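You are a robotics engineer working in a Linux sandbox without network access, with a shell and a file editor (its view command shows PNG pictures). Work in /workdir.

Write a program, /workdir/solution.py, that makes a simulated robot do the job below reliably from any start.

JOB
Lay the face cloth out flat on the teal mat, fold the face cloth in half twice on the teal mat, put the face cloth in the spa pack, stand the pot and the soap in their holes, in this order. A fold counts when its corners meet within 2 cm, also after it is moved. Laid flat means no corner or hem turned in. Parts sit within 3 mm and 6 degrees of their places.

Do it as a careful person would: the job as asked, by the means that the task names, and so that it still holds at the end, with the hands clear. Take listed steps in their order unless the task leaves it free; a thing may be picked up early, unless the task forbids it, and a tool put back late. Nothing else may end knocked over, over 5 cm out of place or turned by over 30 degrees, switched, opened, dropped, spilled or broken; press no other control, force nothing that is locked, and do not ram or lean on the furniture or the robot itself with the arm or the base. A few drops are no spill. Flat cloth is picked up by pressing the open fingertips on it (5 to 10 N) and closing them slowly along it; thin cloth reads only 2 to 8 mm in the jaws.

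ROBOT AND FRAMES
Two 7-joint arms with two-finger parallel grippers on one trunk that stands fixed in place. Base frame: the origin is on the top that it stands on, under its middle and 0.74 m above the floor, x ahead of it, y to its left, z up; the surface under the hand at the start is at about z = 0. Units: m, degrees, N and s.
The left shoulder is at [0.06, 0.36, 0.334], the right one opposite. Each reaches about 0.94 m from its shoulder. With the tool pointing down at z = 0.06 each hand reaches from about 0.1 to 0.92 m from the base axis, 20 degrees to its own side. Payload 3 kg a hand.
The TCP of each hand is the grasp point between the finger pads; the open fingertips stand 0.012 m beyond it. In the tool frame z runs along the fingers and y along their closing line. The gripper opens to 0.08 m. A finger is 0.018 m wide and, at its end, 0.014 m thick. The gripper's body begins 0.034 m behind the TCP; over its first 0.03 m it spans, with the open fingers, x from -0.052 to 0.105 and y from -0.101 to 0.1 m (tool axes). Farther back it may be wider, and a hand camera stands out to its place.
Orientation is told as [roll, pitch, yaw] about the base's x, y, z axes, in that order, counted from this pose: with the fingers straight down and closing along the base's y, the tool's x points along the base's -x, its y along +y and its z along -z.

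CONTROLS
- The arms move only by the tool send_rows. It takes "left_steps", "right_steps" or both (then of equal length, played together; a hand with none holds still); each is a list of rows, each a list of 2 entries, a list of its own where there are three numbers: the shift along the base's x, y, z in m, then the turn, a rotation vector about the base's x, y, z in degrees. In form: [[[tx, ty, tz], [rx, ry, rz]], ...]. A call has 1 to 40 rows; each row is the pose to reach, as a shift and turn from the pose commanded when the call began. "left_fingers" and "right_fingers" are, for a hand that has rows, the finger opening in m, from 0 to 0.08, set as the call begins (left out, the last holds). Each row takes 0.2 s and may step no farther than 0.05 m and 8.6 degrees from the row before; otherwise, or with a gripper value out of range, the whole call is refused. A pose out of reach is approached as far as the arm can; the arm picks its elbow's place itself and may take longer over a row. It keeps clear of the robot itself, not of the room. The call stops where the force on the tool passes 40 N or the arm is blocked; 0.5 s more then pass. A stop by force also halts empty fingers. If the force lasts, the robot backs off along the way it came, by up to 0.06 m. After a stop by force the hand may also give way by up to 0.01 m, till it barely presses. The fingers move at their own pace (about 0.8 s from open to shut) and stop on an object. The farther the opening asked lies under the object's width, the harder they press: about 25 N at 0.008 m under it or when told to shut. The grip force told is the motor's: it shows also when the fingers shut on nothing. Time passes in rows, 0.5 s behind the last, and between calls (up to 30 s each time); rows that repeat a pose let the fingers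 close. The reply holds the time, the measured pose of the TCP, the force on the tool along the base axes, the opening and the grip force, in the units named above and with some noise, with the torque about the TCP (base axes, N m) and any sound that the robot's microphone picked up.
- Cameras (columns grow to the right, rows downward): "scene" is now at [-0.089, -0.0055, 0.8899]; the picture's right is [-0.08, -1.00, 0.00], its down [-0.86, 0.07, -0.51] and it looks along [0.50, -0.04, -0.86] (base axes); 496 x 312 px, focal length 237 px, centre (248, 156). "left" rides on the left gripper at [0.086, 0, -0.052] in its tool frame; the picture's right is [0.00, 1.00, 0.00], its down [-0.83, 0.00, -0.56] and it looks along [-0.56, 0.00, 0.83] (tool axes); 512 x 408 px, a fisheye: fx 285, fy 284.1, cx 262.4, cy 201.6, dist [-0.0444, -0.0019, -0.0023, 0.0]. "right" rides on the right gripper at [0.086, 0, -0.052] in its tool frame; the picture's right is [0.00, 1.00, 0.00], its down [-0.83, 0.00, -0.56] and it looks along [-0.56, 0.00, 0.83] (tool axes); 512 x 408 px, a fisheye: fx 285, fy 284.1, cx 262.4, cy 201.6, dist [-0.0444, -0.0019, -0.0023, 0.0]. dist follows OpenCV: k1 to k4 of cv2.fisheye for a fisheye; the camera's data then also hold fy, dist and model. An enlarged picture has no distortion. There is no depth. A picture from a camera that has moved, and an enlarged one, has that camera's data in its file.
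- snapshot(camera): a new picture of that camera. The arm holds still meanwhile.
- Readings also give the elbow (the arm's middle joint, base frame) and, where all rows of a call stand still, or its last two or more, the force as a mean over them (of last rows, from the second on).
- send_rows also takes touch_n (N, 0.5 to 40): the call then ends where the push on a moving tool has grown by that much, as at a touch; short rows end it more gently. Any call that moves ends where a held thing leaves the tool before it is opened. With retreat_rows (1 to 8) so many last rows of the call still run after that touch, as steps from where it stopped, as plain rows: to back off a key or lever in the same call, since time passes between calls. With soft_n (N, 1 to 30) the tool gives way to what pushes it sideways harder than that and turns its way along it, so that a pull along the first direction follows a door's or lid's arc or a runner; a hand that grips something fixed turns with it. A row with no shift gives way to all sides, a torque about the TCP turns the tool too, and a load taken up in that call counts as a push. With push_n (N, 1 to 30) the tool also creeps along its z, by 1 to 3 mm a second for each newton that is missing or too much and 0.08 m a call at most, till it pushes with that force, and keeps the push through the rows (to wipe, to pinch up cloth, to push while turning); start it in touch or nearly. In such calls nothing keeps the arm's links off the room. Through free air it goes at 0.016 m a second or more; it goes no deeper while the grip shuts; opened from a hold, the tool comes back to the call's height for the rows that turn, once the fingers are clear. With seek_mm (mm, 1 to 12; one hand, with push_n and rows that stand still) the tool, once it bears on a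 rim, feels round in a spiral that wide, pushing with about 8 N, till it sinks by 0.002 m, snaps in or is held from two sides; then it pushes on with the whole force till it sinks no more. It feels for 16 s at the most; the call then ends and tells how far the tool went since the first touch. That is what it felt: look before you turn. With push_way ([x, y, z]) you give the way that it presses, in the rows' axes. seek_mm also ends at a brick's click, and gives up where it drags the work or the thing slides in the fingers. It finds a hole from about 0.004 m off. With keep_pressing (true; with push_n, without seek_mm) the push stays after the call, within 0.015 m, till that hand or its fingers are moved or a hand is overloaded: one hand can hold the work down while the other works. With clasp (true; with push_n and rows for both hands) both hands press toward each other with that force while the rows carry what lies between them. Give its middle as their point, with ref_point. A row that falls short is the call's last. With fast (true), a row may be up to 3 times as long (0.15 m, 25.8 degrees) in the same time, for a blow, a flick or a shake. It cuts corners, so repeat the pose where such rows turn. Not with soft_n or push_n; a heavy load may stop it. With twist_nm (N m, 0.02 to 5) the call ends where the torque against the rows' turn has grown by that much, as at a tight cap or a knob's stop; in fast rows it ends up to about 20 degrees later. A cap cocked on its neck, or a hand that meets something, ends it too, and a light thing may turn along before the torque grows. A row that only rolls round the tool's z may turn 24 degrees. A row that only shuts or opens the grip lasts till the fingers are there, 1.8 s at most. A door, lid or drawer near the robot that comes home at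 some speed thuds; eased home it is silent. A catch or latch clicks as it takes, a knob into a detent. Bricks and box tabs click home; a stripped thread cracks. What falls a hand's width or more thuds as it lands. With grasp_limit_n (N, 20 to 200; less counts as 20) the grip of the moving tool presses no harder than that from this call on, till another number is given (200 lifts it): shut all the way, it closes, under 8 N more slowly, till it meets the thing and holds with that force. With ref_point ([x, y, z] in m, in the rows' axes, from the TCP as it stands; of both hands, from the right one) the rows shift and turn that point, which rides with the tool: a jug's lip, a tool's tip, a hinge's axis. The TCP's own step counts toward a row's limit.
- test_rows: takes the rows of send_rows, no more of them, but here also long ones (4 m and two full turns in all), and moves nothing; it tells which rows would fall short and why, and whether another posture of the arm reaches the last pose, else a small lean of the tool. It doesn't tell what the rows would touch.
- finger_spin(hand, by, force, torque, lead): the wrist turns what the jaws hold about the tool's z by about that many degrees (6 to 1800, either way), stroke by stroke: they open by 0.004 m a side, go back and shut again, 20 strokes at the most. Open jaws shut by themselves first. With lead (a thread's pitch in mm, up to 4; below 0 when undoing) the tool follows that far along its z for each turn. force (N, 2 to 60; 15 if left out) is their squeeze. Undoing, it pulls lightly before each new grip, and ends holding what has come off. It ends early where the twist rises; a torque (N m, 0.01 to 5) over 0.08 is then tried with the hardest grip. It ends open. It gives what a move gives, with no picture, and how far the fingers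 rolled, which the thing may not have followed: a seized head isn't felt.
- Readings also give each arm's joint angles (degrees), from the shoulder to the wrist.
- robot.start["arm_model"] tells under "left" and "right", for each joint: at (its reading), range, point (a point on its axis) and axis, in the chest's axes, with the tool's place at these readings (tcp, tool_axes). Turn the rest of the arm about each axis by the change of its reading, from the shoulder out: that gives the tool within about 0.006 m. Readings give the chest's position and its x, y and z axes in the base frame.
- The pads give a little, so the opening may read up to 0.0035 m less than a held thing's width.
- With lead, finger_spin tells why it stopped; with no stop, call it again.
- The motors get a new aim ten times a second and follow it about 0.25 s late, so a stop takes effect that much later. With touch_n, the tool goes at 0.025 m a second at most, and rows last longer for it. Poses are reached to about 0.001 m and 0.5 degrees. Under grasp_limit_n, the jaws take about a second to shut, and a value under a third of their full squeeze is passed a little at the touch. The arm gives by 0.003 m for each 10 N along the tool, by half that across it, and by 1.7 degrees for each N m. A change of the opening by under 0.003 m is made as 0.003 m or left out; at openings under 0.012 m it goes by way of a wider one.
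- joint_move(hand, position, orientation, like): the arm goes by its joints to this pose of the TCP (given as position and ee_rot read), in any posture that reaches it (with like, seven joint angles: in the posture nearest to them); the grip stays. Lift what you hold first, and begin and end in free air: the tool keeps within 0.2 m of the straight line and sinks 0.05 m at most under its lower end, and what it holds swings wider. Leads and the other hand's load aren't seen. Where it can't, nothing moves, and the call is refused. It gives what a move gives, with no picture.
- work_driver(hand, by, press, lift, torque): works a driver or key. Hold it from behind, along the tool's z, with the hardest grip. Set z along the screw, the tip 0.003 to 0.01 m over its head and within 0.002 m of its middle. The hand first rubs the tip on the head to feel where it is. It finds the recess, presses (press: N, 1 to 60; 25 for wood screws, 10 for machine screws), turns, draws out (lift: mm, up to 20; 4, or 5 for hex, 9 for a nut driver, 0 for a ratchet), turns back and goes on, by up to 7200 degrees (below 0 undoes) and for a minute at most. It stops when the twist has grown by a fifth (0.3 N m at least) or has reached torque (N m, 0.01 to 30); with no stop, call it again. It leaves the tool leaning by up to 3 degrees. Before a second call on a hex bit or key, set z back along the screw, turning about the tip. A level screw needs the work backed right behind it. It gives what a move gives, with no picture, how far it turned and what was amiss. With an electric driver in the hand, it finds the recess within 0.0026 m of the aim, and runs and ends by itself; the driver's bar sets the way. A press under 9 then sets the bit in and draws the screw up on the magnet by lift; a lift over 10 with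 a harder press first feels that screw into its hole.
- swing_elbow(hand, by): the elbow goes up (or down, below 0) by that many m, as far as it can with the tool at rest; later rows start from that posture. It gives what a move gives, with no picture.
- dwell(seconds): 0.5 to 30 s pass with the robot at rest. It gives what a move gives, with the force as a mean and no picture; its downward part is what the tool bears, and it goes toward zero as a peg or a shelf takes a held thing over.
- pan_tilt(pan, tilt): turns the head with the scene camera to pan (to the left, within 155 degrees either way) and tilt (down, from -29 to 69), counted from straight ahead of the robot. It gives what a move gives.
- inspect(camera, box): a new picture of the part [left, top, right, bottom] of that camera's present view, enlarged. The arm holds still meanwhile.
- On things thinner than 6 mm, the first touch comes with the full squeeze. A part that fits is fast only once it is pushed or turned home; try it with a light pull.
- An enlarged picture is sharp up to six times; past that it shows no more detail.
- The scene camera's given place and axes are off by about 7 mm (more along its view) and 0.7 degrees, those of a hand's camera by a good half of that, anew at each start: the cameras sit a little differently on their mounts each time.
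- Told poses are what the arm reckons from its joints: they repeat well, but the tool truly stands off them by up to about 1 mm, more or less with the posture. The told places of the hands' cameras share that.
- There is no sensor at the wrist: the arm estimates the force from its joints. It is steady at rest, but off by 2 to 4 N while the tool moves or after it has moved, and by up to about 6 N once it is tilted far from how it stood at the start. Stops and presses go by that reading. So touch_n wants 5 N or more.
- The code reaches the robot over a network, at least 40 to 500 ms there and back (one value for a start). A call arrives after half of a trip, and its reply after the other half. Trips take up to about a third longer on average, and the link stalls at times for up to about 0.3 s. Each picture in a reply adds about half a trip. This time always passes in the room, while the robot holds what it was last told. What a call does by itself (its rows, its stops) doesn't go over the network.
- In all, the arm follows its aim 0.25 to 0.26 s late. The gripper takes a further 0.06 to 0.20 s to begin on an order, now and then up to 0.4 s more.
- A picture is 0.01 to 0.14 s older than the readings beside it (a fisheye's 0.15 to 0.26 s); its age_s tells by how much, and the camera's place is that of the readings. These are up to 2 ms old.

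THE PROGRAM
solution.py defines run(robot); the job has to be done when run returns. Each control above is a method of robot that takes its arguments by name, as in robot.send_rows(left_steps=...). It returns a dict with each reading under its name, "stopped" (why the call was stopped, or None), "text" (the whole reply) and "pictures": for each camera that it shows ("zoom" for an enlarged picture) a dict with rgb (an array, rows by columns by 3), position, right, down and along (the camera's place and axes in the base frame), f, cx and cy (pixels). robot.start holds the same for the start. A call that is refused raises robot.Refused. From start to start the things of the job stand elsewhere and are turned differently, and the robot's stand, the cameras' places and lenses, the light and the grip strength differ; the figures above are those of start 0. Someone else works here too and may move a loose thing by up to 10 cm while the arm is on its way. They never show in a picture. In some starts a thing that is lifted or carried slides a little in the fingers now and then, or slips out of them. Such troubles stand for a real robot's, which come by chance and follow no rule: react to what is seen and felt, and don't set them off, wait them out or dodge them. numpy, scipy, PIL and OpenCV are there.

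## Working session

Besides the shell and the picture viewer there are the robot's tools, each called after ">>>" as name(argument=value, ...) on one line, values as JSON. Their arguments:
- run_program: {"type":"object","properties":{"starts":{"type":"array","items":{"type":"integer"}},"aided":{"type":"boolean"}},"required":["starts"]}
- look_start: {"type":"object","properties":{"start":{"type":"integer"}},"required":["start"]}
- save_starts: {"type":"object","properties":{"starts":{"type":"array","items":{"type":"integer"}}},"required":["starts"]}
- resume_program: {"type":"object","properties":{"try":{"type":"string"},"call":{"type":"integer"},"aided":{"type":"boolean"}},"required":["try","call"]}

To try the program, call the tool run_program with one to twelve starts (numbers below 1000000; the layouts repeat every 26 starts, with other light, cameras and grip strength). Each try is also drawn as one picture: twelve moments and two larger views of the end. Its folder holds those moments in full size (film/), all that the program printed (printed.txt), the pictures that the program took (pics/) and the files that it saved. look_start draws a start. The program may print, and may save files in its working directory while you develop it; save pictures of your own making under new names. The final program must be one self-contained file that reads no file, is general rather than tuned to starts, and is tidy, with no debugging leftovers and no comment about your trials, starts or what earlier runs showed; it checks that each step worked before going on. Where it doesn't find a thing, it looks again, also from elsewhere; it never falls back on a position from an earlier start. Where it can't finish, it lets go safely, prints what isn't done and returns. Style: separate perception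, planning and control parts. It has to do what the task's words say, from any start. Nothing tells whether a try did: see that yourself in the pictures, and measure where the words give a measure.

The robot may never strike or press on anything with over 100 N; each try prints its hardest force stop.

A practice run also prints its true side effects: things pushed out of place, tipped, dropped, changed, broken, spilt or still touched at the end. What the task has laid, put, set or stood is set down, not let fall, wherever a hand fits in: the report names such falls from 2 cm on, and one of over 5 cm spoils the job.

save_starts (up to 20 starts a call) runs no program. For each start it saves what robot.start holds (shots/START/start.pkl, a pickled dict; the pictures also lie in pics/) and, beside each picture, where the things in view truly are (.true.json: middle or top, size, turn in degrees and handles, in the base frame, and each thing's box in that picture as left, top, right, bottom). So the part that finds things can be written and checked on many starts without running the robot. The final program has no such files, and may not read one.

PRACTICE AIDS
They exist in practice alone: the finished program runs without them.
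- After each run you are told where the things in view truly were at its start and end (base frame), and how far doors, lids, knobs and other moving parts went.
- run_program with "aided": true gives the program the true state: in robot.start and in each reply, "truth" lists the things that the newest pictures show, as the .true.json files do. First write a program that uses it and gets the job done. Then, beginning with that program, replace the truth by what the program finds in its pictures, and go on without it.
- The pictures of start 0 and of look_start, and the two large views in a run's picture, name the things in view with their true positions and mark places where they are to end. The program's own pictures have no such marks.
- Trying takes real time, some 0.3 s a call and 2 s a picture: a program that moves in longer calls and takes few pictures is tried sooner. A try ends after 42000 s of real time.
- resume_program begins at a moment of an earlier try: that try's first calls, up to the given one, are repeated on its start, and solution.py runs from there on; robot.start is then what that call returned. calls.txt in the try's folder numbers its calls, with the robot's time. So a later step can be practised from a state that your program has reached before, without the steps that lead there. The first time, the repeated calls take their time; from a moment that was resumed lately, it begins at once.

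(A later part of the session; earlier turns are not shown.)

>>> run_program(starts=[208,209,210,211,212,213,214,215,216,217,218,220], aided=true)

```text
start 208: the program ran to its end; ended at 755 s after 372 calls; force stops 0; side effects: none; picture: runs/038_start208/film.png
truly, at the start (base frame, m): face cloth middle [0.298, -0.378, 0.018], its own corners [[0.174, -0.421, 0.016], [0.349, -0.494, 0.007], [0.415, -0.358, 0.007], [0.242, -0.256, 0.011]], 40% lying open; teal mat top [0.5, -0.11, 0.0], turned 90.0 degrees; spa pack top [0.576, 0.206, 0.004], turned 85.0 degrees; spa pack middle [0.579, 0.244, 0.018], turned 85.0 degrees; night cream pot middle [0.403, 0.186, 0.016], turned 102.0 degrees; boxed soap middle [0.375, 0.302, 0.014], turned 14.0 degrees; face cloth tray middle [0.3, -0.377, 0.02], turned 67.0 degrees
truly, at the end (base frame, m): face cloth middle [0.587, 0.191, 0.018], its own corners [[0.651, 0.274, 0.011], [0.658, 0.262, 0.019], [0.645, 0.263, 0.025], [0.654, 0.266, 0.007]], 26% lying open; teal mat top [0.5, -0.11, 0.0], turned 90.0 degrees; spa pack top [0.584, 0.196, 0.004], turned 86.0 degrees; spa pack middle [0.586, 0.234, 0.018], turned 86.0 degrees; night cream pot middle [0.645, 0.334, 0.024], turned 101.0 degrees; boxed soap middle [0.559, 0.338, 0.022], turned 86.0 degrees; face cloth tray middle [0.303, -0.378, 0.02], turned 68.0 degrees

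start 209: the program ran to its end; ended at 985 s after 523 calls; force stops 0; side effects: none; picture: runs/038_start209/film.png
truly, at the start (base frame, m): face cloth middle [0.292, -0.282, 0.018], its own corners [[0.208, -0.384, 0.016], [0.396, -0.355, 0.007], [0.381, -0.204, 0.007], [0.181, -0.207, 0.011]], 40% lying open; teal mat top [0.5, -0.01, 0.0], turned 90.0 degrees; spa pack top [0.567, 0.307, 0.004], turned 90.0 degrees; spa pack middle [0.567, 0.345, 0.018], turned 90.0 degrees; night cream pot middle [0.375, 0.287, 0.016], turned 88.0 degrees; boxed soap middle [0.387, 0.362, 0.014], turned 117.0 degrees; face cloth tray middle [0.292, -0.28, 0.02], turned 99.0 degrees
truly, at the end (base frame, m): face cloth middle [0.572, 0.312, 0.018], its own corners [[0.632, 0.223, 0.014], [0.636, 0.231, 0.022], [0.622, 0.234, 0.028], [0.637, 0.242, 0.007]], 25% lying open; teal mat top [0.5, -0.01, 0.0], turned 90.0 degrees; spa pack top [0.567, 0.307, 0.004], turned 90.0 degrees; spa pack middle [0.567, 0.345, 0.018], turned 90.0 degrees; night cream pot middle [0.62, 0.448, 0.024], turned 88.0 degrees; boxed soap middle [0.387, 0.362, 0.014], turned 117.0 degrees; face cloth tray middle [0.292, -0.273, 0.02], turned 99.0 degrees
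Not done: stand the soap in its hole (out of time)

start 210: the program ran to its end; ended at 855 s after 412 calls; force stops 0; side effects: none; picture: runs/038_start210/film.png
truly, at the start (base frame, m): face cloth middle [0.415, -0.277, 0.018], its own corners [[0.288, -0.312, 0.016], [0.457, -0.396, 0.007], [0.533, -0.265, 0.007], [0.367, -0.152, 0.011]], 40% lying open; teal mat top [0.5, -0.06, 0.0], turned 90.0 degrees; spa pack top [0.544, 0.489, 0.004], turned -81.0 degrees; spa pack middle [0.551, 0.452, 0.018], turned -81.0 degrees; night cream pot middle [0.418, 0.243, 0.016], turned 101.0 degrees; boxed soap middle [0.347, 0.32, 0.014], turned -52.0 degrees; face cloth tray middle [0.416, -0.276, 0.02], turned 64.0 degrees
truly, at the end (base frame, m): face cloth middle [0.457, -0.051, 0.008], its own corners [[0.526, 0.1, 0.011], [0.517, 0.098, 0.003], [0.53, -0.199, 0.004], [0.523, -0.194, 0.013]], 48% lying open; teal mat top [0.5, -0.06, 0.0], turned 90.0 degrees; spa pack top [0.545, 0.489, 0.004], turned -81.0 degrees; spa pack middle [0.551, 0.452, 0.018], turned -81.0 degrees; night cream pot middle [0.418, 0.243, 0.016], turned 101.0 degrees; boxed soap middle [0.347, 0.32, 0.014], turned -52.0 degrees; face cloth tray middle [0.424, -0.277, 0.02], turned 65.0 degrees
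Not done: lay out, fold and stow the cloth (out of time)
Not done: stand the pot in its hole
Not done: stand the soap in its hole

start 211: the program ran to its end; ended at 792 s after 400 calls; force stops 1, the hardest at 40 N; side effects: none; picture: runs/038_start211/film.png
truly, at the start (base frame, m): face cloth middle [0.413, -0.248, 0.018], its own corners [[0.392, -0.378, 0.016], [0.54, -0.259, 0.007], [0.452, -0.136, 0.007], [0.28, -0.239, 0.011]], 40% lying open; teal mat top [0.5, -0.01, 0.0], turned 90.0 degrees; spa pack top [0.577, 0.305, 0.004], turned 87.0 degrees; spa pack middle [0.579, 0.343, 0.018], turned 87.0 degrees; night cream pot middle [0.401, 0.279, 0.016], turned 80.0 degrees; boxed soap middle [0.37, 0.351, 0.014], turned 114.0 degrees; face cloth tray middle [0.413, -0.246, 0.02], turned 129.0 degrees
truly, at the end (base frame, m): face cloth middle [0.582, 0.307, 0.018], its own corners [[0.643, 0.219, 0.012], [0.648, 0.231, 0.02], [0.636, 0.231, 0.029], [0.643, 0.23, 0.007]], 26% lying open; teal mat top [0.5, -0.01, 0.0], turned 90.0 degrees; spa pack top [0.577, 0.305, 0.004], turned 87.0 degrees; spa pack middle [0.579, 0.343, 0.018], turned 87.0 degrees; night cream pot middle [0.636, 0.443, 0.024], turned 80.0 degrees; boxed soap middle [0.549, 0.446, 0.022], turned 87.0 degrees; face cloth tray middle [0.408, -0.251, 0.02], turned 129.0 degrees

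start 212: the program ran to its end; ended at 977 s after 553 calls; force stops 0; side effects: none; picture: runs/038_start212/film.png
truly, at the start (base frame, m): face cloth middle [0.322, -0.268, 0.018], its own corners [[0.191, -0.284, 0.016], [0.346, -0.393, 0.007], [0.441, -0.274, 0.007], [0.294, -0.137, 0.011]], 40% lying open; teal mat top [0.5, -0.01, 0.0], turned 90.0 degrees; spa pack top [0.575, 0.305, 0.004], turned 89.0 degrees; spa pack middle [0.576, 0.343, 0.018], turned 89.0 degrees; night cream pot middle [0.41, 0.259, 0.016], turned 104.0 degrees; boxed soap middle [0.379, 0.374, 0.014], turned -87.0 degrees; face cloth tray middle [0.324, -0.268, 0.02], turned 55.0 degrees
truly, at the end (base frame, m): face cloth middle [0.574, 0.295, 0.018], its own corners [[0.637, 0.378, 0.011], [0.646, 0.363, 0.022], [0.634, 0.368, 0.024], [0.641, 0.374, 0.007]], 27% lying open; teal mat top [0.5, -0.01, 0.0], turned 90.0 degrees; spa pack top [0.575, 0.305, 0.004], turned 89.0 degrees; spa pack middle [0.575, 0.343, 0.018], turned 89.0 degrees; night cream pot middle [0.629, 0.445, 0.024], turned 61.0 degrees; boxed soap middle [0.378, 0.377, 0.014], turned -84.0 degrees; face cloth tray middle [0.33, -0.268, 0.02], turned 56.0 degrees
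Not done: stand the soap in its hole (out of time)

start 213: the program ran to its end; ended at 762 s after 469 calls; force stops 1, the hardest at 40 N; side effects: none; picture: runs/038_start213/film.png
truly, at the start (base frame, m): face cloth middle [0.379, -0.3, 0.018], its own corners [[0.293, -0.4, 0.016], [0.481, -0.376, 0.007], [0.471, -0.225, 0.007], [0.27, -0.223, 0.011]], 39% lying open; teal mat top [0.5, -0.01, 0.0], turned 90.0 degrees; spa pack top [0.577, 0.413, 0.004], turned -99.0 degrees; spa pack middle [0.571, 0.375, 0.018], turned -99.0 degrees; night cream pot middle [0.387, 0.277, 0.016], turned 86.0 degrees; boxed soap middle [0.338, 0.359, 0.014], turned -166.0 degrees; face cloth tray middle [0.38, -0.299, 0.02], turned 97.0 degrees
truly, at the end (base frame, m): face cloth middle [0.579, 0.424, 0.018], its own corners [[0.628, 0.328, 0.01], [0.634, 0.337, 0.02], [0.626, 0.342, 0.026], [0.63, 0.341, 0.007]], 26% lying open; teal mat top [0.5, -0.01, 0.0], turned 90.0 degrees; spa pack top [0.573, 0.416, 0.004], turned -99.0 degrees; spa pack middle [0.567, 0.378, 0.018], turned -99.0 degrees; night cream pot middle [0.5, 0.285, 0.024], turned 88.0 degrees; boxed soap middle [0.584, 0.272, 0.022], turned -99.0 degrees; face cloth tray middle [0.38, -0.299, 0.02], turned 97.0 degrees

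start 214: the program ran to its end; ended at 809 s after 497 calls; force stops 0; side effects: none; picture: runs/038_start214/film.png
truly, at the start (base frame, m): face cloth middle [0.281, -0.318, 0.018], its own corners [[0.19, -0.414, 0.016], [0.379, -0.398, 0.007], [0.375, -0.247, 0.007], [0.175, -0.237, 0.011]], 40% lying open; teal mat top [0.5, -0.01, 0.0], turned 90.0 degrees; spa pack top [0.559, 0.308, 0.004], turned 80.0 degrees; spa pack middle [0.565, 0.345, 0.018], turned 80.0 degrees; night cream pot middle [0.371, 0.248, 0.016], turned 94.0 degrees; boxed soap middle [0.33, 0.356, 0.014], turned 54.0 degrees
truly, at the end (base frame, m): face cloth middle [0.498, -0.007, 0.006], its own corners [[0.433, -0.168, 0.008], [0.433, -0.16, 0.003], [0.431, 0.139, 0.003], [0.425, 0.132, 0.012]], 52% lying open; teal mat top [0.5, -0.01, 0.0], turned 90.0 degrees; spa pack top [0.559, 0.308, 0.004], turned 80.0 degrees; spa pack middle [0.565, 0.345, 0.018], turned 80.0 degrees; night cream pot middle [0.371, 0.248, 0.016], turned 94.0 degrees; boxed soap middle [0.33, 0.356, 0.014], turned 54.0 degrees; face cloth tray middle [0.282, -0.316, 0.02], turned 96.0 degrees
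Not done: lay out, fold and stow the cloth (out of time)
Not done: stand the pot in its hole
Not done: stand the soap in its hole

start 215: the program ran to its end; ended at 973 s after 520 calls; force stops 0; side effects: none; picture: runs/038_start215/film.png
truly, at the start (base frame, m): face cloth middle [0.47, -0.232, 0.018], its own corners [[0.422, -0.355, 0.016], [0.591, -0.27, 0.007], [0.53, -0.131, 0.007], [0.341, -0.196, 0.011]], 40% lying open; teal mat top [0.5, -0.01, 0.0], turned 90.0 degrees; spa pack top [0.579, 0.299, 0.004], turned 91.0 degrees; spa pack middle [0.578, 0.337, 0.018], turned 91.0 degrees; night cream pot middle [0.414, 0.274, 0.016], turned 92.0 degrees; boxed soap middle [0.361, 0.355, 0.014], turned 111.0 degrees; face cloth tray middle [0.47, -0.231, 0.02], turned 117.0 degrees
truly, at the end (base frame, m): face cloth middle [0.585, 0.292, 0.018], its own corners [[0.652, 0.373, 0.011], [0.652, 0.367, 0.02], [0.635, 0.372, 0.023], [0.651, 0.366, 0.007]], 26% lying open; teal mat top [0.5, -0.01, 0.0], turned 90.0 degrees; spa pack top [0.579, 0.299, 0.004], turned 91.0 degrees; spa pack middle [0.578, 0.337, 0.018], turned 91.0 degrees; night cream pot middle [0.628, 0.442, 0.024], turned 91.0 degrees; boxed soap middle [0.361, 0.355, 0.014], turned 111.0 degrees; face cloth tray middle [0.465, -0.23, 0.02], turned 117.0 degrees
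Not done: stand the soap in its hole (out of time)

start 216: the program ran to its end; ended at 865 s after 426 calls; force stops 0; side effects: none; picture: runs/038_start216/film.png
truly, at the start (base frame, m): face cloth middle [0.41, -0.317, 0.018], its own corners [[0.302, -0.393, 0.016], [0.49, -0.415, 0.007], [0.516, -0.266, 0.007], [0.322, -0.216, 0.011]], 40% lying open; teal mat top [0.5, -0.01, 0.0], turned 90.0 degrees; spa pack top [0.563, 0.307, 0.004], turned 88.0 degrees; spa pack middle [0.565, 0.345, 0.018], turned 88.0 degrees; night cream pot middle [0.408, 0.264, 0.016], turned 96.0 degrees; boxed soap middle [0.386, 0.364, 0.014], turned -144.0 degrees; face cloth tray middle [0.41, -0.316, 0.02], turned 83.0 degrees
truly, at the end (base frame, m): face cloth middle [0.55, 0.297, 0.022], its own corners [[0.601, 0.384, 0.01], [0.595, 0.369, 0.007], [0.598, 0.376, 0.023], [0.612, 0.379, 0.016]], 24% lying open; teal mat top [0.5, -0.01, 0.0], turned 90.0 degrees; spa pack top [0.561, 0.304, 0.004], turned 88.0 degrees; spa pack middle [0.562, 0.342, 0.018], turned 88.0 degrees; night cream pot middle [0.617, 0.443, 0.024], turned -34.0 degrees; boxed soap middle [0.529, 0.445, 0.022], turned -92.0 degrees; face cloth tray middle [0.411, -0.316, 0.02], turned 83.0 degrees

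start 217: the program ran to its end; ended at 858 s after 486 calls; force stops 0; side effects: none; picture: runs/038_start217/film.png
truly, at the start (base frame, m): face cloth middle [0.339, -0.247, 0.018], its own corners [[0.259, -0.352, 0.016], [0.445, -0.317, 0.007], [0.426, -0.167, 0.007], [0.226, -0.177, 0.011]], 40% lying open; teal mat top [0.5, -0.01, 0.0], turned 90.0 degrees; spa pack top [0.577, 0.302, 0.004], turned 93.0 degrees; spa pack middle [0.575, 0.34, 0.018], turned 93.0 degrees; night cream pot middle [0.405, 0.259, 0.016], turned 93.0 degrees; boxed soap middle [0.331, 0.392, 0.014], turned -48.0 degrees; face cloth tray middle [0.34, -0.246, 0.02], turned 101.0 degrees
truly, at the end (base frame, m): face cloth middle [0.413, -0.001, 0.008], its own corners [[0.537, -0.139, 0.003], [0.474, 0.156, 0.003], [0.449, 0.145, 0.003], [0.411, -0.094, 0.013]], 56% lying open; teal mat top [0.5, -0.01, 0.0], turned 90.0 degrees; spa pack top [0.577, 0.302, 0.004], turned 93.0 degrees; spa pack middle [0.575, 0.34, 0.018], turned 93.0 degrees; night cream pot middle [0.405, 0.259, 0.016], turned 93.0 degrees; boxed soap middle [0.331, 0.392, 0.014], turned -48.0 degrees; face cloth tray middle [0.342, -0.247, 0.02], turned 100.0 degrees
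Not done: lay out, fold and stow the cloth (out of time)
Not done: stand the pot in its hole
Not done: stand the soap in its hole

start 218: the program ran to its end; ended at 864 s after 446 calls; force stops 0; side effects: none; picture: runs/038_start218/film.png
truly, at the start (base frame, m): face cloth middle [0.335, -0.284, 0.018], its own corners [[0.204, -0.298, 0.016], [0.357, -0.409, 0.007], [0.454, -0.292, 0.007], [0.309, -0.153, 0.011]], 40% lying open; teal mat top [0.5, -0.01, 0.0], turned 90.0 degrees; spa pack top [0.56, 0.305, 0.004], turned 86.0 degrees; spa pack middle [0.562, 0.343, 0.018], turned 86.0 degrees; night cream pot middle [0.395, 0.258, 0.016], turned 79.0 degrees; boxed soap middle [0.355, 0.358, 0.014], turned -21.0 degrees; face cloth tray middle [0.337, -0.284, 0.02], turned 54.0 degrees
truly, at the end (base frame, m): face cloth middle [0.518, 0.008, 0.003], its own corners [[0.664, -0.153, 0.007], [0.37, -0.14, 0.006], [0.378, 0.162, 0.003], [0.677, 0.14, 0.006]], 100% lying open; teal mat top [0.5, -0.01, 0.0], turned 90.0 degrees; spa pack top [0.56, 0.305, 0.004], turned 86.0 degrees; spa pack middle [0.562, 0.343, 0.018], turned 86.0 degrees; night cream pot middle [0.395, 0.258, 0.016], turned 79.0 degrees; boxed soap middle [0.355, 0.358, 0.014], turned -21.0 degrees; face cloth tray middle [0.341, -0.284, 0.02], turned 56.0 degrees
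Not done: lay out, fold and stow the cloth (out of time)
Not done: stand the pot in its hole
Not done: stand the soap in its hole

start 220: the program ran to its end; ended at 845 s after 461 calls; force stops 0; side effects: none; picture: runs/038_start220/film.png
truly, at the start (base frame, m): face cloth middle [0.36, -0.246, 0.018], its own corners [[0.232, -0.279, 0.016], [0.4, -0.366, 0.007], [0.478, -0.236, 0.007], [0.314, -0.12, 0.011]], 40% lying open; teal mat top [0.5, -0.01, 0.0], turned 90.0 degrees; spa pack top [0.584, 0.301, 0.004], turned 94.0 degrees; spa pack middle [0.581, 0.339, 0.018], turned 94.0 degrees; night cream pot middle [0.381, 0.289, 0.016], turned 117.0 degrees; boxed soap middle [0.33, 0.363, 0.014], turned 68.0 degrees; face cloth tray middle [0.361, -0.245, 0.02], turned 63.0 degrees
truly, at the end (base frame, m): face cloth middle [0.465, -0.02, 0.007], its own corners [[0.31, 0.017, 0.011], [0.605, 0.058, 0.005], [0.563, 0.111, 0.003], [0.294, -0.012, 0.014]], 56% lying open; teal mat top [0.5, -0.01, 0.0], turned 90.0 degrees; spa pack top [0.584, 0.301, 0.004], turned 94.0 degrees; spa pack middle [0.581, 0.339, 0.018], turned 94.0 degrees; night cream pot middle [0.381, 0.289, 0.016], turned 117.0 degrees; boxed soap middle [0.33, 0.363, 0.014], turned 68.0 degrees; face cloth tray middle [0.365, -0.247, 0.02], turned 63.0 degrees
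Not done: lay out, fold and stow the cloth (out of time)
Not done: stand the pot in its hole
Not done: stand the soap in its hole
```

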